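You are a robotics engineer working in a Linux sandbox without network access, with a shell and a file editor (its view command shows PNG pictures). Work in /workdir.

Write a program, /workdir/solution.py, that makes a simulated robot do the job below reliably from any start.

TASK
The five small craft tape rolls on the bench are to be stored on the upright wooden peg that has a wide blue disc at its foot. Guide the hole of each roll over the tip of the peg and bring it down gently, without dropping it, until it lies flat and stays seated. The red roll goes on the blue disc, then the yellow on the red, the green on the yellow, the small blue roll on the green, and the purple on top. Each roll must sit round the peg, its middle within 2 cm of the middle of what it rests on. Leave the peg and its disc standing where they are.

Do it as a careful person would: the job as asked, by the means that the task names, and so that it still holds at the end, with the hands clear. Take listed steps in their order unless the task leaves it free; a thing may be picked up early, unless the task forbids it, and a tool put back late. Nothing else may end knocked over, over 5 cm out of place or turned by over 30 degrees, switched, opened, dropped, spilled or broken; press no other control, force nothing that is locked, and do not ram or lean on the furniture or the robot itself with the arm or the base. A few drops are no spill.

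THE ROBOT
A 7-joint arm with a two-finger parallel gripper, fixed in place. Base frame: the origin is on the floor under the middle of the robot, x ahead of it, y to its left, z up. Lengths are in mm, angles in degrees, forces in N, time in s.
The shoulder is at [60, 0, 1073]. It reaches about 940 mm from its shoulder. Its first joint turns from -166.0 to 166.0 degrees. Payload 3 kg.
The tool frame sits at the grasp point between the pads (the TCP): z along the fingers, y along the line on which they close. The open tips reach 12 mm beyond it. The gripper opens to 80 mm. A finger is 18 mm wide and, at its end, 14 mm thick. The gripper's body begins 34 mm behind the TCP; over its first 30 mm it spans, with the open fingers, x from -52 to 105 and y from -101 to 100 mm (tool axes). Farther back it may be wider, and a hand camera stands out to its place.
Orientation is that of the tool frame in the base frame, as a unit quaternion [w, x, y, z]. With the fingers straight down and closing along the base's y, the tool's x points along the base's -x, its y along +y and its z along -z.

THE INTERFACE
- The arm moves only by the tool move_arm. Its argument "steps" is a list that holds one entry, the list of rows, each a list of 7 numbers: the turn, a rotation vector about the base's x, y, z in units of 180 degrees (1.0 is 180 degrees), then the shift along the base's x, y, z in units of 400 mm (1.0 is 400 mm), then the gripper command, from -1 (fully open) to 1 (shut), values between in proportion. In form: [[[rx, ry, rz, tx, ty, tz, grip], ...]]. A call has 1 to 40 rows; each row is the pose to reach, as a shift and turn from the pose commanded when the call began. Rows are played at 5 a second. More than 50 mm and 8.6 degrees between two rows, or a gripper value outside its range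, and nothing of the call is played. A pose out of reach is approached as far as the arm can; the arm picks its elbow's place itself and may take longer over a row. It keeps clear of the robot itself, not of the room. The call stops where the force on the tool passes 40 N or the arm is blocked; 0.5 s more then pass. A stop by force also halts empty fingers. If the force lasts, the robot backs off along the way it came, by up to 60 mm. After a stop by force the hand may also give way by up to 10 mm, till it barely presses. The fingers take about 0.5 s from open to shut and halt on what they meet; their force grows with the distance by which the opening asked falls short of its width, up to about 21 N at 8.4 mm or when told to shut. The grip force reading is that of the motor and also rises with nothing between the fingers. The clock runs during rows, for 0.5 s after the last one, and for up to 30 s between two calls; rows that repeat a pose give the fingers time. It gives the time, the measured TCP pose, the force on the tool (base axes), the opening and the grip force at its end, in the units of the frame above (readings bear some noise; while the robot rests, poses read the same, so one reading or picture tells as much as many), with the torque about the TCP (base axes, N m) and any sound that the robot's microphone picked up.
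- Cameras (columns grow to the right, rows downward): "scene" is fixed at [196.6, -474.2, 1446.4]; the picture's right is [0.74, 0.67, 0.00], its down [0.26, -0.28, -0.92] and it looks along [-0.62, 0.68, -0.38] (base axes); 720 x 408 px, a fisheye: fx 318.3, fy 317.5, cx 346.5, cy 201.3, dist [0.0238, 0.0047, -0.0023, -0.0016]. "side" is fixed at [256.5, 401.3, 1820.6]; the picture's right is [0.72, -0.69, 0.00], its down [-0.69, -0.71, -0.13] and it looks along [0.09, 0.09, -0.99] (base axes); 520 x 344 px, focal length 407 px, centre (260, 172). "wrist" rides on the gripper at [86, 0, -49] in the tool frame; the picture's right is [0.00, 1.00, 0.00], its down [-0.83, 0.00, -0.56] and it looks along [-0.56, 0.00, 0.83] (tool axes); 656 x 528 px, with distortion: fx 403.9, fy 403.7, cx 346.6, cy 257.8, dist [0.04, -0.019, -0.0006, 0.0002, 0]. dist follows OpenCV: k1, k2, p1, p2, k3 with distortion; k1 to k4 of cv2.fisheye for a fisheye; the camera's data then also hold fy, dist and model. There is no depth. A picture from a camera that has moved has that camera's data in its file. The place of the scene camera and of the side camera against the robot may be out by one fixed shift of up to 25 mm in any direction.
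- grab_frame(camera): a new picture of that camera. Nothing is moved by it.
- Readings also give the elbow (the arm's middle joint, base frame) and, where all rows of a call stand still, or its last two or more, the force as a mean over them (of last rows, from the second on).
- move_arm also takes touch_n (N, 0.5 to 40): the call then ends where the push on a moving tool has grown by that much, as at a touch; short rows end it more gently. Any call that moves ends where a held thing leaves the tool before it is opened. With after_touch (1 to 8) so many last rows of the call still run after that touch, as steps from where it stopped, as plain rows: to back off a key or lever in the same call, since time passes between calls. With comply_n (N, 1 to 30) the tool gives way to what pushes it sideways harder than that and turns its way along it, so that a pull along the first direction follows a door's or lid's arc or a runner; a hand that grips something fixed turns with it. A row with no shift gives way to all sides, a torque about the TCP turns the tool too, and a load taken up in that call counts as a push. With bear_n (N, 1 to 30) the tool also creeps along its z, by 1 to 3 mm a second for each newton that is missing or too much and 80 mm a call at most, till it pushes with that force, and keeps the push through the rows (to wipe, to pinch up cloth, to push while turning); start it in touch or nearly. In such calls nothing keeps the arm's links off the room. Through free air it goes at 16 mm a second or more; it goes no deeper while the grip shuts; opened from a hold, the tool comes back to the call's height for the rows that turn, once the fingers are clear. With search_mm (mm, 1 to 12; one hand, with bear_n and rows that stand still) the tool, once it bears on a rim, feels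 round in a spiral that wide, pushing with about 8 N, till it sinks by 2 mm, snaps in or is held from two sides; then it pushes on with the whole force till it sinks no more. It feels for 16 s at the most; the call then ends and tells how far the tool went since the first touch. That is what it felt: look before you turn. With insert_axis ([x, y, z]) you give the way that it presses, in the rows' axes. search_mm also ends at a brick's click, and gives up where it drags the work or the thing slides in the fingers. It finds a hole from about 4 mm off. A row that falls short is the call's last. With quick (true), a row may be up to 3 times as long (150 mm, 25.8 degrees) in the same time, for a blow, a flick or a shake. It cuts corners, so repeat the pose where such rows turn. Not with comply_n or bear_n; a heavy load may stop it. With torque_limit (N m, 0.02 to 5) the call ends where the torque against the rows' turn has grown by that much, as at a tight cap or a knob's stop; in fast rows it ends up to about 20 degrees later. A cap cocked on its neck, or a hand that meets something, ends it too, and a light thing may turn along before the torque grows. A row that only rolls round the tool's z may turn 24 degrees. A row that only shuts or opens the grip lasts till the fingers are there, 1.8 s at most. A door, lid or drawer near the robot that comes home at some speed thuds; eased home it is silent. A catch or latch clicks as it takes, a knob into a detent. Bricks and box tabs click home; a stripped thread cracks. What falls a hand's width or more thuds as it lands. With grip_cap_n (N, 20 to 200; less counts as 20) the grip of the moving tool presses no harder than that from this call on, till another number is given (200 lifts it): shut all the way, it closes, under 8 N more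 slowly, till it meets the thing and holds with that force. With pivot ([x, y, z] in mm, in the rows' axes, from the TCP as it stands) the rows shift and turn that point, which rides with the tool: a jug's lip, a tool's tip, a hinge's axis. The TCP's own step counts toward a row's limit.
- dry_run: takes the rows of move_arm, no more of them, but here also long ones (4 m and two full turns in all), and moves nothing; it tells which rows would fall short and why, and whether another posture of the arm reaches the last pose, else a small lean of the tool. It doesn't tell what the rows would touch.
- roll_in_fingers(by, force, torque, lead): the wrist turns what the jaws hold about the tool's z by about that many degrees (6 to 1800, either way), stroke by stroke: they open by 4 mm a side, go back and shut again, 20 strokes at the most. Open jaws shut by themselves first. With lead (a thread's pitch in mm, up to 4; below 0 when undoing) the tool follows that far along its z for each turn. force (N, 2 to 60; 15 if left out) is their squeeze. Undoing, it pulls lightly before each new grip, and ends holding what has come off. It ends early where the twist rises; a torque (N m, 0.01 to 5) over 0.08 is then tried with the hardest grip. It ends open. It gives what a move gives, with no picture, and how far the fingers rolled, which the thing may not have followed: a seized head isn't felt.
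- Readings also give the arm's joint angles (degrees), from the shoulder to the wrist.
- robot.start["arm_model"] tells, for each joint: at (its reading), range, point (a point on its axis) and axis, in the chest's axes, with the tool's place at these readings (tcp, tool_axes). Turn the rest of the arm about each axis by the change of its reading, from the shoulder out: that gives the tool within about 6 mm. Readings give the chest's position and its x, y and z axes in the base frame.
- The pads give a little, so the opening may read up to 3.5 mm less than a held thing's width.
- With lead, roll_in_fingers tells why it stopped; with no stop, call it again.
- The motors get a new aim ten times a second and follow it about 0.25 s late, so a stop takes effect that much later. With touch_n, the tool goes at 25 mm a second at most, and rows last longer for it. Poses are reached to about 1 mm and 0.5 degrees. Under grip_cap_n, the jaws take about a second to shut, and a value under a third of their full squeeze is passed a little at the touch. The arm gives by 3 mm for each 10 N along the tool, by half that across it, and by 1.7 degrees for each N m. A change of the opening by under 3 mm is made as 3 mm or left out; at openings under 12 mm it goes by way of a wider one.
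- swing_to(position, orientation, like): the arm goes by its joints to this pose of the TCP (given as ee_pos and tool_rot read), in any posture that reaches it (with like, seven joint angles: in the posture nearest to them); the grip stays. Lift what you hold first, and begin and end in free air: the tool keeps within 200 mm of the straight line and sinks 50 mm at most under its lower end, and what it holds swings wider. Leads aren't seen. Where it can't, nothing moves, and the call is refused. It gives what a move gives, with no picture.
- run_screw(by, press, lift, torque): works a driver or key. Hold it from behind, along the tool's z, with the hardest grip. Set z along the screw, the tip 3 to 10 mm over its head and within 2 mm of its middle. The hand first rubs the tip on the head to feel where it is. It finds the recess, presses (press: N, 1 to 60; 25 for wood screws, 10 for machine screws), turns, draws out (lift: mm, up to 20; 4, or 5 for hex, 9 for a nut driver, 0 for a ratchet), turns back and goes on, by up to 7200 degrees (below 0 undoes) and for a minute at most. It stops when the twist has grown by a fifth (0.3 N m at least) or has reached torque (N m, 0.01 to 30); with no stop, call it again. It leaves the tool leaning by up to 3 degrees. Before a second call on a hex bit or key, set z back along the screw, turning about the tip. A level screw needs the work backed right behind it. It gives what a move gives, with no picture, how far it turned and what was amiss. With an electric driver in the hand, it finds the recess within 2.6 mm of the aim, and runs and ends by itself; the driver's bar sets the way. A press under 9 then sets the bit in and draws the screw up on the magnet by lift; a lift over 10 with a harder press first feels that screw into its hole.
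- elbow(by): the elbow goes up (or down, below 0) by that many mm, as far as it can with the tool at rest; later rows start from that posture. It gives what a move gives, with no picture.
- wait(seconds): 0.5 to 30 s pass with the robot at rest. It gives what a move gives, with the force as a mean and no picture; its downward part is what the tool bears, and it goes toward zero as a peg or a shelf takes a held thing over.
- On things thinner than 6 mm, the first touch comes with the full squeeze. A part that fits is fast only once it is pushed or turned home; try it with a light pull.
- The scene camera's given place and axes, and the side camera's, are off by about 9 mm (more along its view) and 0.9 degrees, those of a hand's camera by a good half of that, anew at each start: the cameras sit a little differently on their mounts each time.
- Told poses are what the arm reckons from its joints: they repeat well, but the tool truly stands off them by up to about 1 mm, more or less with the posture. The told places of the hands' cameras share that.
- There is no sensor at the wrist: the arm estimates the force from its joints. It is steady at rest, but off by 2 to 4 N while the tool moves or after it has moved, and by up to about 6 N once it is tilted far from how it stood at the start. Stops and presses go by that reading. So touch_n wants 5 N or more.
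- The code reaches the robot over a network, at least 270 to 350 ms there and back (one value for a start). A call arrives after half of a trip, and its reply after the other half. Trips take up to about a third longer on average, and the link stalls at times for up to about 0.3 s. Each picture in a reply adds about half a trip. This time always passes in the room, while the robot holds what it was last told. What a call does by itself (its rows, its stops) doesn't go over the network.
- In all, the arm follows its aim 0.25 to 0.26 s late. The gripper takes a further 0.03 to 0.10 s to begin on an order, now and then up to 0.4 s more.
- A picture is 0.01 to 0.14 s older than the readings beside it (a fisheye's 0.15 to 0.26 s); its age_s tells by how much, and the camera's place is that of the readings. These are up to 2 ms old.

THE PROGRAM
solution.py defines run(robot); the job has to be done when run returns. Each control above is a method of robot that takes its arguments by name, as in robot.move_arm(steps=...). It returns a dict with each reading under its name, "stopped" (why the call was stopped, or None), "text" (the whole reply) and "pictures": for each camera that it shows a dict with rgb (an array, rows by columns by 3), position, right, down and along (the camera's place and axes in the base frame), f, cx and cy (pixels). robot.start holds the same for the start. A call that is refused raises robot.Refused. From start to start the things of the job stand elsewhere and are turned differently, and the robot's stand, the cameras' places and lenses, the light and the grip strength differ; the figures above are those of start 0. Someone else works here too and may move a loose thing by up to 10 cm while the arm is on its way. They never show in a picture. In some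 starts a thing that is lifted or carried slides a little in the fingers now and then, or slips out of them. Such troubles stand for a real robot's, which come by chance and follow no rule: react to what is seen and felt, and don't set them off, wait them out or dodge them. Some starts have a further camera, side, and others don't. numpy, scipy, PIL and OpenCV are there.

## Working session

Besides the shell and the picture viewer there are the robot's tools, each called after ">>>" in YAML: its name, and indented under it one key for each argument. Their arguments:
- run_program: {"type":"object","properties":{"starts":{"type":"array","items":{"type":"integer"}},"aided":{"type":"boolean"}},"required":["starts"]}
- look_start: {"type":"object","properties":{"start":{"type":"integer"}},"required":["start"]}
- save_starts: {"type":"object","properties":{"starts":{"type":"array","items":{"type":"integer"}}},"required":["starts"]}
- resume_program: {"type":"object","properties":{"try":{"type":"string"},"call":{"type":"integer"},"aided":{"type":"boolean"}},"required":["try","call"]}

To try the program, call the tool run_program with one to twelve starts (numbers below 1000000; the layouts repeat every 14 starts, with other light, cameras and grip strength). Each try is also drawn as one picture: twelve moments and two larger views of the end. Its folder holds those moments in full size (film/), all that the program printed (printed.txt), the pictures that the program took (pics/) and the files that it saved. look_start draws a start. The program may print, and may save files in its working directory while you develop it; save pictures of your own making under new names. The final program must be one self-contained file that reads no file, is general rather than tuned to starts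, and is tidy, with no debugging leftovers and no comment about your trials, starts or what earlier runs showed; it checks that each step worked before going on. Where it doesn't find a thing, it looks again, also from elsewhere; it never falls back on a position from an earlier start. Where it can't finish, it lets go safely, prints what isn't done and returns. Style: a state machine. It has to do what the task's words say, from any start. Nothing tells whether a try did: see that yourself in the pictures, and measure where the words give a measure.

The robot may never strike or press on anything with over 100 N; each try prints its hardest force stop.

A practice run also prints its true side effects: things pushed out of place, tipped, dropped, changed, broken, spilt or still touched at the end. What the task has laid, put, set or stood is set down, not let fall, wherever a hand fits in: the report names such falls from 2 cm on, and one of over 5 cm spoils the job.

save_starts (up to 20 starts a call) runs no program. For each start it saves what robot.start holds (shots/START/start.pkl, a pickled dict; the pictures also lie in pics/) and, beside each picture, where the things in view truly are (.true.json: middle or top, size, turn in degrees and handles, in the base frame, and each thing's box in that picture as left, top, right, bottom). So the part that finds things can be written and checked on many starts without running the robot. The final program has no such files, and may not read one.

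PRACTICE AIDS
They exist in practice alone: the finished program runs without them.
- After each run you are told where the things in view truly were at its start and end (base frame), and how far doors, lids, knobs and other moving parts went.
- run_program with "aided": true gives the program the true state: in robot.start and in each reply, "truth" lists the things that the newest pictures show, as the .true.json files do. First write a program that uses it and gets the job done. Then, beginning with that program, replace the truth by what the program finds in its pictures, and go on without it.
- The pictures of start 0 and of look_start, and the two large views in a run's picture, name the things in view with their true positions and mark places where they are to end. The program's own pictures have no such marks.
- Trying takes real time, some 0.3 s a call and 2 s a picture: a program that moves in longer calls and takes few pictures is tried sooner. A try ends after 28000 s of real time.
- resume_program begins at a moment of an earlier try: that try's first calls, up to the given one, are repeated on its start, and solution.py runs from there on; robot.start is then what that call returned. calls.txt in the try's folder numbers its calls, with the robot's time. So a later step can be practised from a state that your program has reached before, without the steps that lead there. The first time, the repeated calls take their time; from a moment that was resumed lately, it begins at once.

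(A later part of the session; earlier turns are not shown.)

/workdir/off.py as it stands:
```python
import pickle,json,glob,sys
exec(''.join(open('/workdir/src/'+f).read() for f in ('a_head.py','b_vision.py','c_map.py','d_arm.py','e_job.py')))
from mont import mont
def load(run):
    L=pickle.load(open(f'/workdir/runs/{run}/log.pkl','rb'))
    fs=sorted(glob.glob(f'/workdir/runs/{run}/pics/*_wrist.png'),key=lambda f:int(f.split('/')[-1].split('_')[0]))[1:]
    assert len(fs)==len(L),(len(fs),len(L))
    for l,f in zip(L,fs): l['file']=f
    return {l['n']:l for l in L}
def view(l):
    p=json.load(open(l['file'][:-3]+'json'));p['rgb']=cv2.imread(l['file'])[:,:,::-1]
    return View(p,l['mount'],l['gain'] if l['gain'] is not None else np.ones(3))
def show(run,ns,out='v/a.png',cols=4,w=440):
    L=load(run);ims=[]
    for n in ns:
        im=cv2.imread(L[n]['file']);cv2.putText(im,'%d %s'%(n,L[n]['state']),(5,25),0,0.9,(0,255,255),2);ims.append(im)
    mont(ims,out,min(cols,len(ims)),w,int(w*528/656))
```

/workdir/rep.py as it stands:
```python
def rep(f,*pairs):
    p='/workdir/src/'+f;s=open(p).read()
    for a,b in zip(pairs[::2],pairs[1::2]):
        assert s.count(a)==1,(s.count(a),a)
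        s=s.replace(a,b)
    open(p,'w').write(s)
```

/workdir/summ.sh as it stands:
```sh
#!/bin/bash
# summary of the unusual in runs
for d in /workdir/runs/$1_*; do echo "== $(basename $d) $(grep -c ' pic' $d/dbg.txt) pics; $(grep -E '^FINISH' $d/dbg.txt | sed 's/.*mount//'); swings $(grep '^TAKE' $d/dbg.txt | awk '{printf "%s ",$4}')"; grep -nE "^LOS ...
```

>>> run_program:
  starts: [1,2,3,4,5,6,7,8]
  aided: true

```text
start 1: the program ran to its end; ended at 266 s after 115 calls; force stops 0; side effects: none; picture: runs/007_start1/film.png
truly, at the start (base frame, mm): craft tape roll middle [485.0, 480.0, 908.0], turned 33.0 degrees; blue ring middle [549.0, 554.0, 924.0], turned -135.0 degrees; craft tape roll middle [363.0, 577.0, 908.0], turned 162.0 degrees; craft tape roll middle [430.0, 379.0, 907.0], turned 171.0 degrees; craft tape roll middle [551.0, 699.0, 908.0], turned 75.0 degrees; craft tape roll middle [648.0, 441.0, 907.0], turned -135.0 degrees; badge blank middle [587.0, 318.0, 902.0], turned -45.0 degrees; stacking rings middle [549.0, 554.0, 967.0], turned -135.0 degrees
truly, at the end (base frame, mm): craft tape roll middle [548.0, 555.0, 942.0], turned 8.0 degrees; blue ring middle [549.0, 555.0, 924.0], turned -135.0 degrees; craft tape roll middle [549.0, 555.0, 957.0], turned 8.0 degrees; craft tape roll middle [549.0, 555.0, 972.0], turned -151.0 degrees; craft tape roll middle [549.0, 555.0, 987.0], turned 25.0 degrees; craft tape roll middle [549.0, 554.0, 1002.0], turned -123.0 degrees; badge blank middle [587.0, 318.0, 902.0], turned -45.0 degrees; stacking rings middle [549.0, 554.0, 967.0], turned -135.0 degrees; blue paint dish middle [669.0, 646.0, 906.0], turned -135.0 degrees; badge press die middle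 [843.0, 340.0, 922.0], slid to 0.0 (shut 0.0, open 80.0); badge press lever middle [903.0, 375.0, 1144.0], turned to -0.0 degrees (shut 0.0, open 60.0); badge press ram middle [902.0, 399.0, 965.0], slid to 0.0 (shut 0.0, open 25.0); badge press middle [885.0, 381.0, 975.0], turned -45.0 degrees; flat paint brush middle [678.0, 794.0, 987.0], turned -133.0 degrees; binding chest top drawer middle [817.0, 294.0, 779.0], slid to 0.0 (shut 0.0, open 432.0); acrylic paint bottle middle [817.0, 731.0, 947.0], turned -36.0 degrees
truly, parts that move: badge press lever turns from 0 (shut) to 60 (open) degrees: -0 at the start, -0 to -0 on the way, -0 at the end; badge press die slides from 0 (shut) to 80 (open) mm: 0 at the start, 0 to 0 on the way, 0 at the end; embossing roller pattern flap turns from 0 (shut) to 110 (open) degrees: -0 at the start, -0 to -0 on the way, -0 at the end; badge press ram slides from 0 (shut) to 25 (open) mm: 0 at the start, 0 to 0 on the way, 0 at the end; binding chest top drawer slides from 0 (shut) to 432 (open) mm: 0 at the start, 0 to 0 on the way, 0 at the end; embossing roller platform slides from 0 (shut) to 220 (open) mm: 0 at the start, 0 to 0 on the way, 0 at the end; embossing roller crank turns from 0 (shut) to 840 (open) degrees: 0 at the start, 0 to 0 on the way, 0 at the end
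Done: all five rolls are on the peg.

start 2: the program ran to its end; ended at 260 s after 111 calls; force stops 0; side effects: none; picture: runs/007_start2/film.png
truly, at the start (base frame, mm): craft tape roll middle [310.0, 527.0, 908.0], turned 38.0 degrees; blue ring middle [431.0, 672.0, 924.0], turned -135.0 degrees; craft tape roll middle [359.0, 610.0, 908.0], turned 47.0 degrees; craft tape roll middle [479.0, 546.0, 907.0], turned -44.0 degrees; craft tape roll middle [267.0, 796.0, 908.0], turned -80.0 degrees; craft tape roll middle [584.0, 602.0, 908.0], turned -179.0 degrees; badge blank middle [552.0, 354.0, 902.0], turned -45.0 degrees; stacking rings middle [431.0, 672.0, 967.0], turned -135.0 degrees; badge press die middle [725.0, 457.0, 922.0], slid to 0.0 (shut 0.0, open 80.0)
truly, at the end (base frame, mm): craft tape roll middle [432.0, 672.0, 942.0], turned 95.0 degrees; blue ring middle [431.0, 672.0, 924.0], turned -135.0 degrees; craft tape roll middle [431.0, 673.0, 957.0], turned 35.0 degrees; craft tape roll middle [431.0, 672.0, 972.0], turned -165.0 degrees; craft tape roll middle [431.0, 672.0, 987.0], turned 155.0 degrees; craft tape roll middle [432.0, 672.0, 1002.0], turned 173.0 degrees; stacking rings middle [431.0, 672.0, 967.0], turned -135.0 degrees; embossing roller pattern flap middle [154.0, 903.0, 938.0], turned to -0.0 degrees (shut 0.0, open 110.0); blue paint dish middle [552.0, 764.0, 906.0], turned -135.0 degrees; embossing roller platform middle [156.0, 905.0, 929.0], slid to 0.0 (shut 0.0, open 220.0); embossing roller crank middle [247.0, 969.0, 959.0], turned to 0.0 degrees (shut 0.0, open 840.0); embossing roller middle [233.0, 983.0, 945.0], turned -45.0 degrees; flat paint brush middle [561.0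, 912.0, 987.0], turned -133.0 degrees; brush pot middle [544.0, 926.0, 948.0], turned -135.0 degrees; badge blank middle [552.0, 354.0, 902.0], turned -45.0 degrees
truly, parts that move: badge press die slides from 0 (shut) to 80 (open) mm: 0 at the start, 0 to 0 on the way, 0 at the end; badge press lever turns from 0 (shut) to 60 (open) degrees: -0 at the start, -0 to -0 on the way, -0 at the end; badge press ram slides from 0 (shut) to 25 (open) mm: -0 at the start, -0 to -0 on the way, -0 at the end; embossing roller pattern flap turns from 0 (shut) to 110 (open) degrees: -0 at the start, -0 to -0 on the way, -0 at the end; embossing roller platform slides from 0 (shut) to 220 (open) mm: 0 at the start, 0 to 0 on the way, 0 at the end; embossing roller crank turns from 0 (shut) to 840 (open) degrees: 0 at the start, 0 to 0 on the way, 0 at the end
Done: all five rolls are on the peg.

start 3: the program ran to its end; ended at 250 s after 111 calls; force stops 0; side effects: none; picture: runs/007_start3/film.png
truly, at the start (base frame, mm): craft tape roll middle [225.0, 468.0, 908.0], turned 37.0 degrees; blue ring middle [396.0, 566.0, 924.0], turned -135.0 degrees; craft tape roll middle [255.0, 538.0, 908.0], turned -113.0 degrees; craft tape roll middle [334.0, 485.0, 907.0], turned -172.0 degrees; craft tape roll middle [285.0, 619.0, 908.0], turned 78.0 degrees; craft tape roll middle [504.0, 411.0, 907.0], turned 95.0 degrees; badge blank middle [516.0, 248.0, 902.0], turned -45.0 degrees
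truly, at the end (base frame, mm): craft tape roll middle [396.0, 567.0, 942.0], turned -165.0 degrees; blue ring middle [396.0, 566.0, 924.0], turned -135.0 degrees; craft tape roll middle [396.0, 567.0, 957.0], turned -139.0 degrees; craft tape roll middle [396.0, 567.0, 972.0], turned 157.0 degrees; craft tape roll middle [396.0, 567.0, 987.0], turned 57.0 degrees; craft tape roll middle [396.0, 567.0, 1002.0], turned 106.0 degrees; stacking rings middle [396.0, 566.0, 967.0], turned -135.0 degrees; embossing roller pattern flap middle [118.0, 797.0, 938.0], turned to -0.0 degrees (shut 0.0, open 110.0); blue paint dish middle [516.0, 658.0, 906.0], turned -135.0 degrees; embossing roller platform middle [120.0, 799.0, 929.0], slid to 0.0 (shut 0.0, open 220.0); embossing roller crank middle [211.0, 863.0, 959.0], turned to 0.0 degrees (shut 0.0, open 840.0); embossing roller middle [198.0, 877.0, 945.0], turned -45.0 degrees; flat paint brush middle [525.0, 806.0, 987.0], turned -133.0 degrees; brush pot middle [509.0, 820.0, 948.0], turned -135.0 degrees; badge blank middle [516.0, 248.0, 902.0], turned -45.0 degrees
truly, parts that move: badge press lever turns from 0 (shut) to 60 (open) degrees: -0 at the start, -0 to -0 on the way, -0 at the end; comb binder comb lever turns from 0 (shut) to 50 (open) degrees: 0 at the start, 0 to 0 on the way, 0 at the end; badge press die slides from 0 (shut) to 80 (open) mm: 0 at the start, 0 to 0 on the way, 0 at the end; badge press ram slides from 0 (shut) to 25 (open) mm: -0 at the start, -0 to -0 on the way, -0 at the end; embossing roller pattern flap turns from 0 (shut) to 110 (open) degrees: -0 at the start, -0 to -0 on the way, -0 at the end; embossing roller platform slides from 0 (shut) to 220 (open) mm: 0 at the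 start, 0 to 0 on the way, 0 at the end; embossing roller crank turns from 0 (shut) to 840 (open) degrees: 0 at the start, 0 to 0 on the way, 0 at the end
Done: all five rolls are on the peg.

start 4: the program ran to its end; ended at 250 s after 109 calls; force stops 0; side effects: none; picture: runs/007_start4/film.png
truly, at the start (base frame, mm): craft tape roll middle [366.0, 397.0, 908.0], turned 106.0 degrees; blue ring middle [467.0, 566.0, 924.0], turned -135.0 degrees; craft tape roll middle [278.0, 593.0, 908.0], turned 56.0 degrees; craft tape roll middle [551.0, 369.0, 908.0], turned -28.0 degrees; craft tape roll middle [397.0, 646.0, 908.0], turned 72.0 degrees; craft tape roll middle [624.0, 430.0, 908.0], turned -118.0 degrees; badge blank middle [587.0, 248.0, 902.0], turned -45.0 degrees; stacking rings middle [467.0, 566.0, 967.0], turned -135.0 degrees
truly, at the end (base frame, mm): craft tape roll middle [466.0, 566.0, 942.0], turned 168.0 degrees; blue ring middle [467.0, 566.0, 924.0], turned -135.0 degrees; craft tape roll middle [466.0, 566.0, 957.0], turned -110.0 degrees; craft tape roll middle [467.0, 567.0, 972.0], turned -11.0 degrees; craft tape roll middle [466.0, 566.0, 987.0], turned 79.0 degrees; craft tape roll middle [467.0, 565.0, 1002.0], turned -116.0 degrees; stacking rings middle [467.0, 566.0, 967.0], turned -135.0 degrees; embossing roller pattern flap middle [189.0, 797.0, 938.0], turned to -0.0 degrees (shut 0.0, open 110.0); embossing roller platform middle [191.0, 799.0, 929.0], slid to 0.0 (shut 0.0, open 220.0); blue paint dish middle [587.0, 658.0, 906.0], turned -135.0 degrees; embossing roller crank middle [282.0, 863.0, 959.0], turned to 0.0 degrees (shut 0.0, open 840.0); embossing roller middle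 [269.0, 877.0, 945.0], turned -45.0 degrees; flat paint brush middle [596.0, 806.0, 987.0], turned -133.0 degrees; brush pot middle [580.0, 820.0, 948.0], turned -135.0 degrees; badge blank middle [587.0, 248.0, 902.0], turned -45.0 degrees
truly, parts that move: badge press lever turns from 0 (shut) to 60 (open) degrees: -0 at the start, -0 to -0 on the way, -0 at the end; badge press die slides from 0 (shut) to 80 (open) mm: 0 at the start, 0 to 0 on the way, 0 at the end; badge press ram slides from 0 (shut) to 25 (open) mm: -0 at the start, -0 to -0 on the way, -0 at the end; embossing roller pattern flap turns from 0 (shut) to 110 (open) degrees: -0 at the start, -0 to -0 on the way, -0 at the end; embossing roller crank turns from 0 (shut) to 840 (open) degrees: 0 at the start, 0 to 0 on the way, 0 at the end; embossing roller platform slides from 0 (shut) to 220 (open) mm: 0 at the start, 0 to 0 on the way, 0 at the end; comb binder comb lever turns from 0 (shut) to 50 (open) degrees: 0 at the start, 0 to 0 on the way, 0 at the end
Done: all five rolls are on the peg.

start 5: the program ran to its end; ended at 249 s after 112 calls; force stops 0; side effects: none; picture: runs/007_start5/film.png
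truly, at the start (base frame, mm): craft tape roll middle [438.0, 523.0, 908.0], turned -119.0 degrees; blue ring middle [511.0, 592.0, 924.0], turned -135.0 degrees; craft tape roll middle [260.0, 616.0, 908.0], turned 176.0 degrees; craft tape roll middle [470.0, 450.0, 907.0], turned 82.0 degrees; craft tape roll middle [476.0, 698.0, 908.0], turned -152.0 degrees; craft tape roll middle [606.0, 549.0, 908.0], turned -53.0 degrees; badge blank middle [552.0, 354.0, 902.0], turned -45.0 degrees
truly, at the end (base frame, mm): craft tape roll middle [510.0, 593.0, 942.0], turned -126.0 degrees; blue ring middle [511.0, 592.0, 924.0], turned -135.0 degrees; craft tape roll middle [511.0, 592.0, 957.0], turned 16.0 degrees; craft tape roll middle [510.0, 592.0, 972.0], turned 82.0 degrees; craft tape roll middle [511.0, 592.0, 987.0], turned -159.0 degrees; craft tape roll middle [512.0, 592.0, 1002.0], turned -55.0 degrees; badge blank middle [552.0, 354.0, 902.0], turned -45.0 degrees; stacking rings middle [511.0, 592.0, 967.0], turned -135.0 degrees; blue paint dish middle [631.0, 684.0, 906.0], turned -135.0 degrees; badge press die middle [805.0, 377.0, 922.0], slid to 0.0 (shut 0.0, open 80.0); badge press lever middle [866.0, 412.0, 1144.0], turned to -0.0 degrees (shut 0.0, open 60.0); badge press ram middle [865.0, 436.0, 965.0], slid to 0.0 (shut 0.0, open 25.0); badge press middle [847.0, 419.0, 975.0], turned -45.0 degrees; comb binder comb lever middle [924.0, 370.0, 1018.0], turned to 0.0 degrees (shut 0.0, open 50.0); flat paint brush middle [641.0, 832.0, 987.0], turned -133.0 degrees; acrylic paint bottle middle [779.0, 768.0, 947.0], turned -36.0 degrees
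truly, parts that move: badge press lever turns from 0 (shut) to 60 (open) degrees: -0 at the start, -0 to -0 on the way, -0 at the end; embossing roller pattern flap turns from 0 (shut) to 110 (open) degrees: -0 at the start, -0 to -0 on the way, -0 at the end; embossing roller platform slides from 0 (shut) to 220 (open) mm: 0 at the start, 0 to 0 on the way, 0 at the end; badge press die slides from 0 (shut) to 80 (open) mm: 0 at the start, 0 to 0 on the way, 0 at the end; badge press ram slides from 0 (shut) to 25 (open) mm: 0 at the start, 0 to 0 on the way, 0 at the end; embossing roller crank turns from 0 (shut) to 840 (open) degrees: 0 at the start, 0 to 0 on the way, 0 at the end; comb binder comb lever turns from 0 (shut) to 50 (open) degrees: 0 at the start, 0 to 0 on the way, 0 at the end
Done: all five rolls are on the peg.

start 6: the program ran to its end; ended at 259 s after 112 calls; force stops 0; side effects: none; picture: runs/007_start6/film.png
truly, at the start (base frame, mm): craft tape roll middle [405.0, 460.0, 907.0], turned 82.0 degrees; blue ring middle [549.0, 554.0, 924.0], turned -135.0 degrees; craft tape roll middle [400.0, 575.0, 908.0], turned 43.0 degrees; craft tape roll middle [515.0, 421.0, 908.0], turned 40.0 degrees; craft tape roll middle [354.0, 698.0, 908.0], turned 44.0 degrees; craft tape roll middle [648.0, 441.0, 907.0], turned -135.0 degrees; badge blank middle [587.0, 318.0, 902.0], turned -45.0 degrees
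truly, at the end (base frame, mm): craft tape roll middle [549.0, 554.0, 942.0], turned 107.0 degrees; blue ring middle [549.0, 554.0, 924.0], turned -135.0 degrees; craft tape roll middle [549.0, 554.0, 957.0], turned -113.0 degrees; craft tape roll middle [550.0, 554.0, 972.0], turned 26.0 degrees; craft tape roll middle [549.0, 555.0, 987.0], turned -100.0 degrees; craft tape roll middle [549.0, 554.0, 1002.0], turned -119.0 degrees; badge blank middle [587.0, 318.0, 902.0], turned -45.0 degrees; stacking rings middle [549.0, 554.0, 967.0], turned -135.0 degrees; blue paint dish middle [670.0, 646.0, 906.0], turned -135.0 degrees; badge press die middle [844.0, 339.0, 922.0], slid to 0.0 (shut 0.0, open 80.0); badge press lever middle [904.0, 374.0, 1144.0], turned to -0.0 degrees (shut 0.0, open 60.0); badge press ram middle [903.0, 398.0, 965.0], slid to 0.0 (shut 0.0, open 25.0); badge press middle [885.0, 380.0, 975.0], turned -45.0 degrees; flat paint brush middle [679.0, 794.0, 987.0], turned -133.0 degrees; comb binder comb lever middle [959.0, 334.0, 1018.0], turned to 0.0 degrees (shut 0.0, open 50.0); acrylic paint bottle middle [817.0, 730.0, 947.0], turned -36.0 degrees
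truly, parts that move: badge press lever turns from 0 (shut) to 60 (open) degrees: -0 at the start, -0 to -0 on the way, -0 at the end; embossing roller pattern flap turns from 0 (shut) to 110 (open) degrees: -0 at the start, -0 to -0 on the way, -0 at the end; embossing roller platform slides from 0 (shut) to 220 (open) mm: 0 at the start, 0 to 0 on the way, 0 at the end; embossing roller crank turns from 0 (shut) to 840 (open) degrees: 0 at the start, 0 to 0 on the way, 0 at the end; badge press die slides from 0 (shut) to 80 (open) mm: 0 at the start, 0 to 0 on the way, 0 at the end; badge press ram slides from 0 (shut) to 25 (open) mm: 0 at the start, 0 to 0 on the way, 0 at the end; comb binder comb lever turns from 0 (shut) to 50 (open) degrees: 0 at the start, 0 to 0 on the way, 0 at the end
Done: all five rolls are on the peg.

start 7: the program ran to its end; ended at 256 s after 110 calls; force stops 0; side effects: none; picture: runs/007_start7/film.png
truly, at the start (base frame, mm): craft tape roll middle [358.0, 423.0, 907.0], turned 76.0 degrees; blue ring middle [431.0, 601.0, 924.0], turned -135.0 degrees; craft tape roll middle [226.0, 586.0, 908.0], turned 67.0 degrees; craft tape roll middle [491.0, 378.0, 907.0], turned 14.0 degrees; craft tape roll middle [289.0, 733.0, 908.0], turned -143.0 degrees; craft tape roll middle [556.0, 530.0, 907.0], turned 88.0 degrees; embossing roller pattern flap middle [154.0, 832.0, 938.0], turned to -0.0 degrees (shut 0.0, open 110.0); embossing roller platform middle [156.0, 834.0, 929.0], slid to 0.0 (shut 0.0, open 220.0); stacking rings middle [431.0, 601.0, 967.0], turned -135.0 degrees
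truly, at the end (base frame, mm): craft tape roll middle [431.0, 600.0, 942.0], turned 139.0 degrees; blue ring middle [431.0, 601.0, 924.0], turned -135.0 degrees; craft tape roll middle [430.0, 601.0, 957.0], turned -99.0 degrees; craft tape roll middle [431.0, 601.0, 972.0], turned 56.0 degrees; craft tape roll middle [432.0, 601.0, 987.0], turned -132.0 degrees; craft tape roll middle [431.0, 601.0, 1002.0], turned 110.0 degrees; stacking rings middle [431.0, 601.0, 967.0], turned -135.0 degrees; badge blank middle [552.0, 283.0, 902.0], turned -45.0 degrees; blue paint dish middle [552.0, 693.0, 906.0], turned -135.0 degrees; badge press die middle [725.0, 386.0, 922.0], slid to 0.0 (shut 0.0, open 80.0); badge press lever middle [786.0, 421.0, 1144.0], turned to -0.0 degrees (shut 0.0, open 60.0); badge press ram middle [785.0, 445.0, 965.0], slid to -0.0 (shut 0.0, open 25.0); badge press middle [767.0, 428.0, 975.0], turned -45.0 degrees; flat paint brush middle [561.0, 841.0, 987.0], turned -133.0 degrees; acrylic paint bottle middle [775.0, 700.0, 947.0], turned -17.0 degrees; acrylic paint bottle middle [699.0, 777.0, 947.0], turned -36.0 degrees
truly, parts that move: embossing roller pattern flap turns from 0 (shut) to 110 (open) degrees: -0 at the start, -0 to -0 on the way, -0 at the end; embossing roller platform slides from 0 (shut) to 220 (open) mm: 0 at the start, 0 to 0 on the way, 0 at the end; badge press lever turns from 0 (shut) to 60 (open) degrees: -0 at the start, -0 to -0 on the way, -0 at the end; badge press die slides from 0 (shut) to 80 (open) mm: 0 at the start, 0 to 0 on the way, 0 at the end; badge press ram slides from 0 (shut) to 25 (open) mm: -0 at the start, -0 to -0 on the way, -0 at the end; embossing roller crank turns from 0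 (shut) to 840 (open) degrees: 0 at the start, 0 to 0 on the way, 0 at the end; comb binder comb lever turns from 0 (shut) to 50 (open) degrees: 0 at the start, 0 to 0 on the way, 0 at the end
Done: all five rolls are on the peg.

start 8: the program ran to its end; ended at 243 s after 111 calls; force stops 0; side effects: none; picture: runs/007_start8/film.png
truly, at the start (base frame, mm): craft tape roll middle [339.0, 581.0, 908.0], turned 168.0 degrees; blue ring middle [431.0, 672.0, 924.0], turned -135.0 degrees; craft tape roll middle [211.0, 650.0, 908.0], turned 172.0 degrees; craft tape roll middle [386.0, 529.0, 907.0], turned -60.0 degrees; craft tape roll middle [310.0, 687.0, 908.0], turned -130.0 degrees; craft tape roll middle [587.0, 622.0, 908.0], turned -163.0 degrees; stacking rings middle [431.0, 672.0, 967.0], turned -135.0 degrees; badge blank middle [551.0, 354.0, 902.0], turned -45.0 degrees
truly, at the end (base frame, mm): craft tape roll middle [431.0, 672.0, 942.0], turned -170.0 degrees; blue ring middle [431.0, 672.0, 924.0], turned -135.0 degrees; craft tape roll middle [430.0, 673.0, 957.0], turned 6.0 degrees; craft tape roll middle [427.0, 674.0, 972.0], turned -47.0 degrees; craft tape roll middle [426.0, 675.0, 987.0], turned -153.0 degrees; craft tape roll middle [431.0, 672.0, 1002.0], turned -177.0 degrees; stacking rings middle [431.0, 672.0, 967.0], turned -135.0 degrees; embossing roller pattern flap middle [153.0, 903.0, 938.0], turned to -0.0 degrees (shut 0.0, open 110.0); blue paint dish middle [551.0, 764.0, 906.0], turned -135.0 degrees; embossing roller platform middle [155.0, 905.0, 929.0], slid to 0.0 (shut 0.0, open 220.0); embossing roller crank middle [247.0, 969.0, 959.0], turned to 0.0 degrees (shut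 0.0, open 840.0); embossing roller middle [233.0, 983.0, 945.0], turned -45.0 degrees; flat paint brush middle [561.0, 912.0, 987.0], turned -133.0 degrees; brush pot middle [544.0, 926.0, 948.0], turned -135.0 degrees
truly, parts that move: badge press die slides from 0 (shut) to 80 (open) mm: 0 at the start, 0 to 0 on the way, 0 at the end; badge press ram slides from 0 (shut) to 25 (open) mm: -0 at the start, -0 to -0 on the way, -0 at the end; embossing roller pattern flap turns from 0 (shut) to 110 (open) degrees: -0 at the start, -0 to -0 on the way, -0 at the end; embossing roller platform slides from 0 (shut) to 220 (open) mm: 0 at the start, 0 to 0 on the way, 0 at the end; embossing roller crank turns from 0 (shut) to 840 (open) degrees: 0 at the start, 0 to 0 on the way, 0 at the end
Done: all five rolls are on the peg.
```

```bash
cd /workdir; ./summ.sh 007; grep -E "^(CARRY|SIGHT|THREAD|RELEASE|INSPECT)" runs/007_start8/dbg.txt | cut -c1-150; cat > slide.py <<'E'
import re,glob,sys,numpy as np
for f in sorted(glob.glob(f'runs/{sys.argv[1]}_*/dbg.txt')):
    o='';prev=None;pp=None
    for l in open(f):
        m=re.match(r'(\w+) (\d) .*TRUE \[(.*?)\] tilt (\d+) tool \[(.*?)\]',l)
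        if not m: continue
        t=np.array(m[5].split(),float);p=np.array(m[3].split(','),float)
        if m[1] in('SIGHT','THREAD','RELEASE') and np.linalg.norm(t-prev)>2: o+=f' slid {m[1]}{m[2]} {(t-prev).round(1)}'
        if m[1] in('APPROACH','TAKE','PLAN','SEARCH') and pp and pp[0]==m[2] and np.linalg.norm(p-pp[1])>2: o+=f' moved {m[1]}{m[2]} {(p-pp[1]).round()}'
        prev=t;pp=(m[2],p)
    print(f,o)
E
python3 slide.py 007
```

```text
== 007_start1 32 pics;  [-1.41 -1.07  0.1   0.24  0.29  0.36] z 899.5 cpu 11; swings -30 -290 -106 -30 -305 
== 007_start2 30 pics;  [ 2.26  2.37  0.36 -0.02  0.11 -0.31] z 899.4 cpu 9; swings -130 -45 -300 -320 -35 
== 007_start3 31 pics;  [ 6.8   1.67 -0.98 -0.14  0.41 -0.41] z 898.7 cpu 11; swings -240 -50 -35 -55 -65 
== 007_start4 30 pics;  [ 0.27 -1.64  7.63  0.08  0.45  0.04] z 899.1 cpu 14; swings -130 -280 -70 -85 -50 
== 007_start5 31 pics;  [ 0.09  6.01  0.72 -0.54 -0.1  -0.03] z 899.1 cpu 10; swings -50 -290 -50 -55 -295 
== 007_start6 30 pics;  [-0.35  0.69 -3.36 -0.06  0.34 -0.31] z 899.1 cpu 9; swings -100 -285 -35 -305 -310 
== 007_start7 30 pics;  [ 3.48  6.91 -6.81  0.19 -0.34 -0.41] z 899.3 cpu 10; swings -130 -280 -95 -330 -315 
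== 007_start8 30 pics;  [-2.44 -0.29  1.37 -0.35 -0.06 -0.45] z 899.4 cpu 10; swings -95 -280 -75 -35 -30 
CARRY 0 swing -95 hold [-4.3 -0.   9.6] 50 TRUE [339.0, 581.0, 908.0] tilt 0 tool [-3.9  0.7  7.9] 
SIGHT 0 swing -74 hold [-4.3 -0.   9.6] 50 TRUE [379.0, 680.0, 1070.0] tilt 23 tool [-4.3 -0.1  7.6] 
THREAD 0 swing -70 hold [-4.7 -0.5  8.4] 51 TRUE [432.0, 671.0, 1051.0] tilt 0 tool [-4.4  0.3  8.4] 
RELEASE 0 swing -70 hold [-4.7 -0.5  8.4] 51 TRUE [431.0, 671.0, 942.0] tilt 0 tool [-4.4 -0.1  8.3] 
INSPECT 0 swing -70  TRUE [431.0, 671.0, 942.0] tilt 0 tool [-102.7    1.    91.5] 
CARRY 1 swing -279 hold [-4.  -0.   9.9] 50 TRUE [211.0, 650.0, 908.0] tilt 0 tool [-3.1  0.   9.5] 
SIGHT 1 swing -74 hold [-4.  -0.   9.9] 50 TRUE [381.0, 681.0, 1069.0] tilt 23 tool [-3.3 -0.3  9.4] 
THREAD 1 swing -70 hold [-3.  -0.5  9.8] 47 TRUE [431.0, 672.0, 1051.0] tilt 0 tool [-3.2 -0.6  9.5] 
RELEASE 1 swing -71 hold [-3.  -0.5  9.8] 47 TRUE [430.0, 672.0, 957.0] tilt 0 tool [-3.9 -0.1  8.9] 
INSPECT 1 swing -71  TRUE [430.0, 672.0, 957.0] tilt 0 tool [-90.6  -0.2  82.5] 
CARRY 2 swing -75 hold [-4.1  0.   9.1] 50 TRUE [387.0, 530.0, 908.0] tilt 0 tool [-3.3 -0.6  8.5] 
SIGHT 2 swing -74 hold [-4.1  0.   9.1] 50 TRUE [379.0, 680.0, 1069.0] tilt 23 tool [-3.6 -0.2  8.9] 
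THREAD 2 swing -70 hold [-3.6 -0.1  9.3] 50 TRUE [431.0, 672.0, 1051.0] tilt 0 tool [-3.6 -0.5  9.1] 
RELEASE 2 swing -71 hold [-3.6 -0.1  9.3] 50 TRUE [431.0, 672.0, 972.0] tilt 0 tool [-3.7 -0.5  8.7] 
INSPECT 2 swing -71  TRUE [431.0, 672.0, 972.0] tilt 0 tool [-80.1  -0.5  72.6] 
CARRY 3 swing -35 hold [-4.4 -0.   9.4] 50 TRUE [311.0, 686.0, 908.0] tilt 0 tool [-3.8 -0.3  8.5] 
SIGHT 3 swing -58 hold [-4.4 -0.   9.4] 50 TRUE [379.0, 666.0, 1069.0] tilt 23 tool [-4.4  0.1  9.1] 
THREAD 3 swing -55 hold [-4.3  0.4  9.4] 50 TRUE [431.0, 672.0, 1051.0] tilt 0 tool [-3.9 -0.   8.6] 
RELEASE 3 swing -56 hold [-4.3  0.4  9.4] 50 TRUE [431.0, 672.0, 987.0] tilt 0 tool [-4.3  0.3  8.7] 
INSPECT 3 swing -56  TRUE [431.0, 672.0, 987.0] tilt 0 tool [-68.3   0.1  62.4] 
CARRY 4 swing -30 hold [-3.8 -0.   9.3] 50 TRUE [587.0, 622.0, 908.0] tilt 0 tool [-3.2 -0.1  8.3] 
SIGHT 4 swing -58 hold [-3.8 -0.   9.3] 50 TRUE [380.0, 667.0, 1069.0] tilt 23 tool [-3.9 -0.3  9. ] 
THREAD 4 swing -55 hold [-3.6  0.   8.6] 49 TRUE [431.0, 672.0, 1050.0] tilt 0 tool [-3.7  0.1  8.8] 
RELEASE 4 swing -56 hold [-3.6  0.   8.6] 49 TRUE [431.0, 672.0, 1002.0] tilt 0 tool [-3.3  0.1  8.5] 
INSPECT 4 swing -56  TRUE [431.0, 672.0, 1002.0] tilt 0 tool [-56.6  -0.   53.3] 
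runs/007_start1/dbg.txt  moved PLAN3 [-16.  72.   0.]
runs/007_start2/dbg.txt 
runs/007_start3/dbg.txt 
runs/007_start4/dbg.txt 
runs/007_start5/dbg.txt 
runs/007_start6/dbg.txt 
runs/007_start7/dbg.txt 
runs/007_start8/dbg.txt 
```

```bash
cd /workdir && wc -l src/* && cat build.sh && cat summ.sh
```

```text
   81 src/a_head.py
  247 src/b_vision.py
  174 src/c_map.py
  179 src/d_arm.py
  440 src/e_job.py
   49 src/z_debug.txt
 1170 total
#!/bin/bash
# build.sh [debug [hookfile]]
cd /workdir; cat src/a_head.py src/b_vision.py src/c_map.py src/d_arm.py src/e_job.py > solution.py
[ "$1" = debug ] && cat src/z_debug.txt $2 >> solution.py
python3 -c "import runpy; g=runpy.run_path('solution.py'); print('ok',g['HAND'].shape)"
#!/bin/bash
# summary of the unusual in runs
for d in /workdir/runs/$1_*; do echo "== $(basename $d) $(grep -c ' pic' $d/dbg.txt) pics; $(grep -E '^FINISH' $d/dbg.txt | sed 's/.*mount//'); swings $(grep '^TAKE' $d/dbg.txt | awk '{printf "%s ",$4}')"; grep -nE "^LOST|^BLOCK|^SEARCH|^LAY|^REFIND|^GIVE|find_tip None|find_held .* None|is_on_peg|stopped in row [0-9]*: [^T]|sound|hear|short" $d/dbg.txt | cut -c1-230; done
```

```bash
cd /workdir && cat src/a_head.py src/b_vision.py
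```

```text
"""Store five tape rolls on the peg: red, yellow, green, blue, purple.

Each roll is taken by its outside with the hand tilted, so that the peg passes
between the palm and the hand camera and the roll is held all the way down.
Everything is found with the hand camera, whose mount is calibrated on the way.
Lengths are in mm, angles in degrees, forces in N.
"""
from dataclasses import dataclass, field, replace

import cv2
import numpy as np
from scipy.ndimage import map_coordinates
from scipy.optimize import least_squares
from scipy.spatial.transform import Rotation

ORDER = ("red", "yellow", "green", "blue", "purple")

# The things. Heights are counted from the bench.
ROLL_RADIUS, HOLE_RADIUS, ROLL_HEIGHT = 21.7, 14.8, 15.0
PEG_RADIUS, PEG_HEIGHT, PEG_DOME = 9.1, 135.0, 6.0
DISC_RADIUS, DISC_TOP, DISC_ROUNDING = 53.5, 34.5, 10.5
FOOT_RADIUS, FOOT_TOP = 58.0, 14.0

# The hand and its use.
GRASP_TILT = 50.0             # as far as the hand can lean with its tips on the bench
THREAD_TILTS = (43.0, 56.0)   # tilts at which the peg passes between palm and camera
BENCH_TILTS = (-12.0, 51.0)   # tilts at which the tips are the hand's lowest part
TIP_GAP = 1.5                 # the tips stay this far above a roll's underside
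WIDE, READY, SQUEEZE = 80.0, 58.0, 30.0   # openings; SQUEEZE can't close on the peg
TRAVEL_HEIGHT = PEG_HEIGHT + 45.0
WRIST_LENGTH, WRIST_OFFSET, ARM_LENGTH = 207.0, 88.0, 708.0
LIGHT_TOUCH, FIRM_TOUCH = 6.0, 9.0

# Hue from, hue to, saturation from, saturation to, in a white-balanced picture.
COLOURS = {
    "red": (-18, 13, 0.55, 1.0),
    "yellow": (42, 66, 0.66, 1.0),
    "green": (90, 158, 0.38, 1.0),
    "blue": (200, 243, 0.42, 1.0),
    "purple": (250, 312, 0.35, 1.0),
    "peg": (17, 40, 0.30, 0.78),
    "wood": (20, 50, 0.16, 0.72),
}
BENCH_RGB = np.array([1.0, 0.835, 0.59])

UP = np.array([0.0, 0.0, 1.0])


def unit(vector):
    return vector / np.linalg.norm(vector, axis=-1, keepdims=True)


def level(heading):
    """The level unit vector with this heading."""
    return np.array([np.cos(np.radians(heading)), np.sin(np.radians(heading)), 0.0])


def heading_of(vector):
    return float(np.degrees(np.arctan2(vector[1], vector[0])))


def wrap(angle):
    return (angle + 180.0) % 360.0 - 180.0


def at_height(point, z):
    return np.array([point[0], point[1], z])


def apart(a, b):
    """The distance between two points as seen from above."""
    return float(np.hypot(a[0] - b[0], a[1] - b[1]))


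def spokes(axis, count=48):
    """Unit vectors all round an axis."""
    first = unit(np.cross(axis, [0.36, 0.48, 0.8]))
    angles = np.linspace(0, 2 * np.pi, count, endpoint=False)[:, None]
    return np.cos(angles) * first + np.sin(angles) * np.cross(axis, first)


# ---------------------------------------------------------------- pictures

class View:
    """One picture of the hand camera. `mount` corrects its told place and axes."""

    def __init__(self, picture, mount, gain):
        self.told_eye = np.array(picture["position"], float)
        told = np.array([picture["right"], picture["down"], picture["along"]], float)
        self.told_axes = Rotation.from_matrix(told.T).as_matrix()
        self.lens = np.array([[picture["f"], 0, picture["cx"]],
                              [0, picture.get("fy", picture["f"]), picture["cy"]],
                              [0, 0, 1]], float)
        self.dist = np.array(picture.get("dist", np.zeros(5)), float)
        self.rgb = (picture["rgb"] * gain).astype(np.float32)
        self.hsv = to_hsv(self.rgb)
        self.remount(mount)

    def remount(self, mount):
        self.eye = self.told_eye + self.told_axes @ mount[:3]
        self.axes = self.told_axes @ Rotation.from_rotvec(mount[3:], degrees=True).as_matrix()

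    def local(self, points):
        return (points - self.eye) @ self.axes

    def world(self, local):
        return self.eye + local @ self.axes.T

    def project(self, points):
        local = self.local(np.atleast_2d(points))
        x, y = np.clip(local[:, :2] / np.maximum(local[:, 2:], 1.0), -1.3, 1.3).T
        k1, k2, p1, p2, k3 = self.dist
        r2 = x * x + y * y
        radial = 1 + r2 * (k1 + r2 * (k2 + r2 * k3))
        bent = np.c_[x * radial + 2 * p1 * x * y + p2 * (r2 + 2 * x * x),
                     y * radial + 2 * p2 * x * y + p1 * (r2 + 2 * y * y)]
        return bent * self.lens.diagonal()[:2] + self.lens[:2, 2]

    def rays(self, pixels):
        flat = cv2.undistortPoints(np.reshape(pixels, (-1, 1, 2)).astype(float),
                                   self.lens, self.dist)[:, 0]
        return unit(np.c_[flat, np.ones(len(flat))]) @ self.axes.T

    def shows(self, points):
        """Which points lie within the picture's frame."""
        pixels = self.project(points)
        rows, columns = self.hsv.shape[:2]
        return np.all((pixels > 2) & (pixels < [columns - 3, rows - 3]), axis=1)

    def sample(self, image, points):
        return map_coordinates(image, self.project(points).T[::-1], output=float,
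                               order=1, mode="nearest")

    def mask(self, colour):
        low, high, palest, deepest = COLOURS[colour]
        hue, saturation, value = cv2.split(self.hsv)
        mask = (((hue - low) % 360 <= high - low) & (saturation >= palest)
                & (saturation <= deepest) & (saturation * value > 0.025))
        return cv2.medianBlur(mask.astype(np.uint8), 3)

    def sharp_mask(self, colour):
        """The mask with its rim put halfway between the colours on either side."""
        mask = self.mask(colour)
        inside = cv2.erode(mask, np.ones((3, 3), np.uint8))
        outside = 1 - cv2.dilate(mask, np.ones((5, 5), np.uint8))
        rim = (inside + outside) == 0
        unlike = []
        for side in (inside, outside):
            weight = cv2.GaussianBlur(side.astype(np.float32), (0, 0), 1.5)
            total = cv2.GaussianBlur(self.rgb * side[..., None], (0, 0), 1.5)
            rim &= weight > 1e-3
            unlike.append(np.linalg.norm(self.rgb - total / (weight[..., None] + 1e-9), axis=2))
        return np.where(rim, unlike[0] < unlike[1], mask).astype(np.uint8)


def to_hsv(rgb):
    smooth = cv2.GaussianBlur(rgb.astype(np.float32) / 255, (0, 0), 0.7)
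    return cv2.cvtColor(smooth, cv2.COLOR_RGB2HSV)


def white_balance(rgb):
    """Channel gains that give the bench, the light wood in a picture, its proper tint."""
    hue, saturation, value = cv2.split(to_hsv(rgb))
    wood = (np.abs(hue - 39) < 16) & (saturation > 0.22) & (saturation < 0.6)
    if wood.mean() < 0.1:
        return np.ones(3)
    gain = BENCH_RGB / np.median(rgb[wood & (value >= np.median(value[wood]))], axis=0)
    return np.clip(gain / gain[1], 0.85, 1.18)


def edge_distance(mask):
    """Pixels to the mask's edge: positive outside, negative inside."""
    outside = cv2.distanceTransform(1 - mask, cv2.DIST_L2, 5)
    inside = cv2.distanceTransform(mask, cv2.DIST_L2, 5)
    signed = np.where(mask > 0, 0.5 - inside, outside - 0.5)
    return cv2.GaussianBlur(np.clip(signed, -500, 500), (0, 0), 0.7)


def patches(view, mask, least_area):
    """Each patch of a mask and each hole in one: its ray, its half angle's tangent, is a hole."""
    contours, tree = cv2.findContours(mask, cv2.RETR_CCOMP, cv2.CHAIN_APPROX_NONE)
    for index, contour in enumerate(contours):
        hull = cv2.convexHull(contour)
        if cv2.contourArea(hull) < least_area:
            continue
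        rays = view.rays(hull)
        middle = unit(rays.mean(axis=0))
        across = spokes(middle, 4)[:2]
        flat = rays @ across.T / (rays @ middle)[:, None]
        shift, size = cv2.minEnclosingCircle((flat * 1000).astype(np.float32))
        yield unit(middle + np.array(shift) / 1000 @ across), size / 1000, tree[0, index, 3] >= 0


@dataclass
class Fit:
    """A round thing as found in a picture; score is the share of its outline that was there."""
    centre: np.ndarray
    axis: np.ndarray
    score: float = 1.0

    @property
    def lean(self):
        return float(np.degrees(np.arccos(min(1.0, abs(self.axis[2])))))


def roll_outline(centre, axis, eye):
    """The edges of a roll's coloured part: its silhouette and the near rim of its hole."""
    around = spokes(axis)
    half = axis * np.copysign(ROLL_HEIGHT / 2, axis @ (eye - centre))
    wall_seen = (around @ (eye - centre) > ROLL_RADIUS)[:, None]
    return centre + np.r_[ROLL_RADIUS * around + np.where(wall_seen, -half, half),
                          HOLE_RADIUS * around + half]


def disc_outline(centre, axis, eye):
    around = spokes(axis, 72)
    core = centre + (DISC_RADIUS - DISC_ROUNDING) * around
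    return core + DISC_ROUNDING * unit(np.cross(np.cross(axis, around), eye - core))


def tip_outline(centre, axis, eye):
    return centre + PEG_RADIUS * spokes(unit(eye - centre))


def fit_outline(view, edges, outline, centre, axis=UP, may_lean=False):
    """Move a thing till its outline lies on the edges of its colour."""
    across = spokes(axis, 4)[:2]

    def placed(x):
        return centre + x[:3], unit(axis + x[4:] @ across / ROLL_RADIUS) if may_lean else axis

    def misfit(x):
        points = outline(*placed(x), view.eye)
        gaps = np.where(view.shows(points), view.sample(edges, points) - x[3], 1.0)
        return np.r_[gaps, np.full(8, x[3]), 0.3 * x[4:]]

    x = np.zeros(6 if may_lean else 4)
    for scale in (3.0, 0.8):
        x = least_squares(misfit, x, loss="cauchy", f_scale=scale, max_nfev=25, ftol=1e-3).x
    centre, axis = placed(x)
    points = outline(centre, axis, view.eye)
    slack = 0.6 + 0.25 * view.lens[0, 0] / np.linalg.norm(centre - view.eye)
    gaps = np.abs(view.sample(edges, points) - np.clip(x[3], -1, 1))
    score = np.mean(view.shows(points) & (gaps < slack))
    return Fit(centre, axis * np.copysign(1.0, axis[2]), float(score))


def fit_roll(view, edges, centre, thorough):
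    """The best pose for a roll about here: lying flat, unless a leaning one fits clearly better."""
    flat = fit_outline(view, edges, roll_outline, centre)
    if not thorough or flat.score > 0.9:
        return flat
    leaning = max((fit_outline(view, edges, roll_outline, centre,
                               unit(level(heading) + rise * UP), may_lean=True)
                   for rise, turn in ((1.2, 360), (0.0, 180)) for heading in range(0, turn, 45)),
                  key=lambda fit: fit.score)
    return leaning if leaning.score > flat.score + 0.12 else flat


def find_roll(view, colour, plausible, thorough=False):
    """The roll of this colour, at a place that is `plausible`, or None."""
    mask = view.sharp_mask(colour)
    edges = edge_distance(mask)
    fits = []
    for ray, size, is_hole in patches(view, mask, 80):
        if is_hole:
            seed = view.eye + ray * HOLE_RADIUS / size - UP * ROLL_HEIGHT / 2
        else:
            seed = view.eye + ray * (ROLL_RADIUS / size + ROLL_HEIGHT / 2)
        if plausible(seed, 80):
            fits.append(fit_roll(view, edges, seed, thorough and not is_hole))
    fits = [fit for fit in fits if fit.score > 0.62 and plausible(fit.centre, 0)]
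    return max(fits, key=lambda fit: fit.score, default=None)


def find_disc(view, plausible, expected):
    """The wide blue disc, which unlike a blue dish has something else in its middle, or None."""
    mask = view.sharp_mask("blue")
    edges = edge_distance(mask)
    seeds = [view.eye + ray * DISC_RADIUS / size
             for ray, size, is_hole in patches(view, mask, 1200) if not is_hole]
    fits = []
    for seed in seeds + expected:
        if not plausible(seed, 120) or not view.shows(seed)[0]:
            continue
        fit = fit_outline(view, edges, disc_outline, seed)
        top = fit.centre + DISC_ROUNDING * UP
        face = view.sample(mask, top + 0.75 * DISC_RADIUS * spokes(UP)).mean()
        middle = view.sample(mask, top + 0.5 * PEG_RADIUS * spokes(UP)).mean()
        if fit.score > 0.55 and face > 0.6 and middle < 0.5 and plausible(fit.centre, 0):
            fits.append(fit)
    return max(fits, key=lambda fit: fit.score, default=None)


def find_tip(view, expected):
    """The peg's tip in a picture taken from above it, or None."""
    fit = fit_outline(view, edge_distance(view.sharp_mask("peg")), tip_outline, expected)
    ray = fit.centre - view.eye
    tip = view.eye + ray * (expected[2] - view.eye[2]) / ray[2]
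    if fit.score > 0.5 and abs(fit.centre[2] - expected[2]) < 15 and apart(tip, expected) < 5:
        return tip
    return None


def find_held(view, colour, expected, tool_axes):
    """The roll between the fingers, which may have slid or swivelled there, or None."""
    edges = edge_distance(view.sharp_mask(colour))
    fits = [fit_outline(view, edges, roll_outline, expected.centre, expected.axis, True)]
    for swivel in (0, 25, -25, 55, -55, 90):
        if max(fit.score for fit in fits) > 0.8:
            break
        axis = Rotation.from_rotvec(swivel * tool_axes[:, 1], degrees=True).apply(expected.axis)
        fits += [fit_outline(view, edges, roll_outline, expected.centre + 6 * slide, axis, True)
                 for slide in spokes(tool_axes[:, 1], 4)]
    best = max(fits, key=lambda fit: fit.score)
    return best if best.score > 0.45 else None


def is_on_peg(view, foot, place):
    """Whether a slanting picture shows the right roll at this place of the pile."""
    middle = foot + UP * (DISC_TOP + (place + 0.5) * ROLL_HEIGHT)
    facing = heading_of(view.eye - foot)
    band = middle + ROLL_RADIUS * np.array([level(facing + turn) for turn in range(-45, 46, 9)])
    mask = view.mask(ORDER[place])
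    return bool(view.shows(band).all()) and any(
        view.sample(mask, band + rise * UP).mean() > 0.7 for rise in (-3, 0, 3))
```

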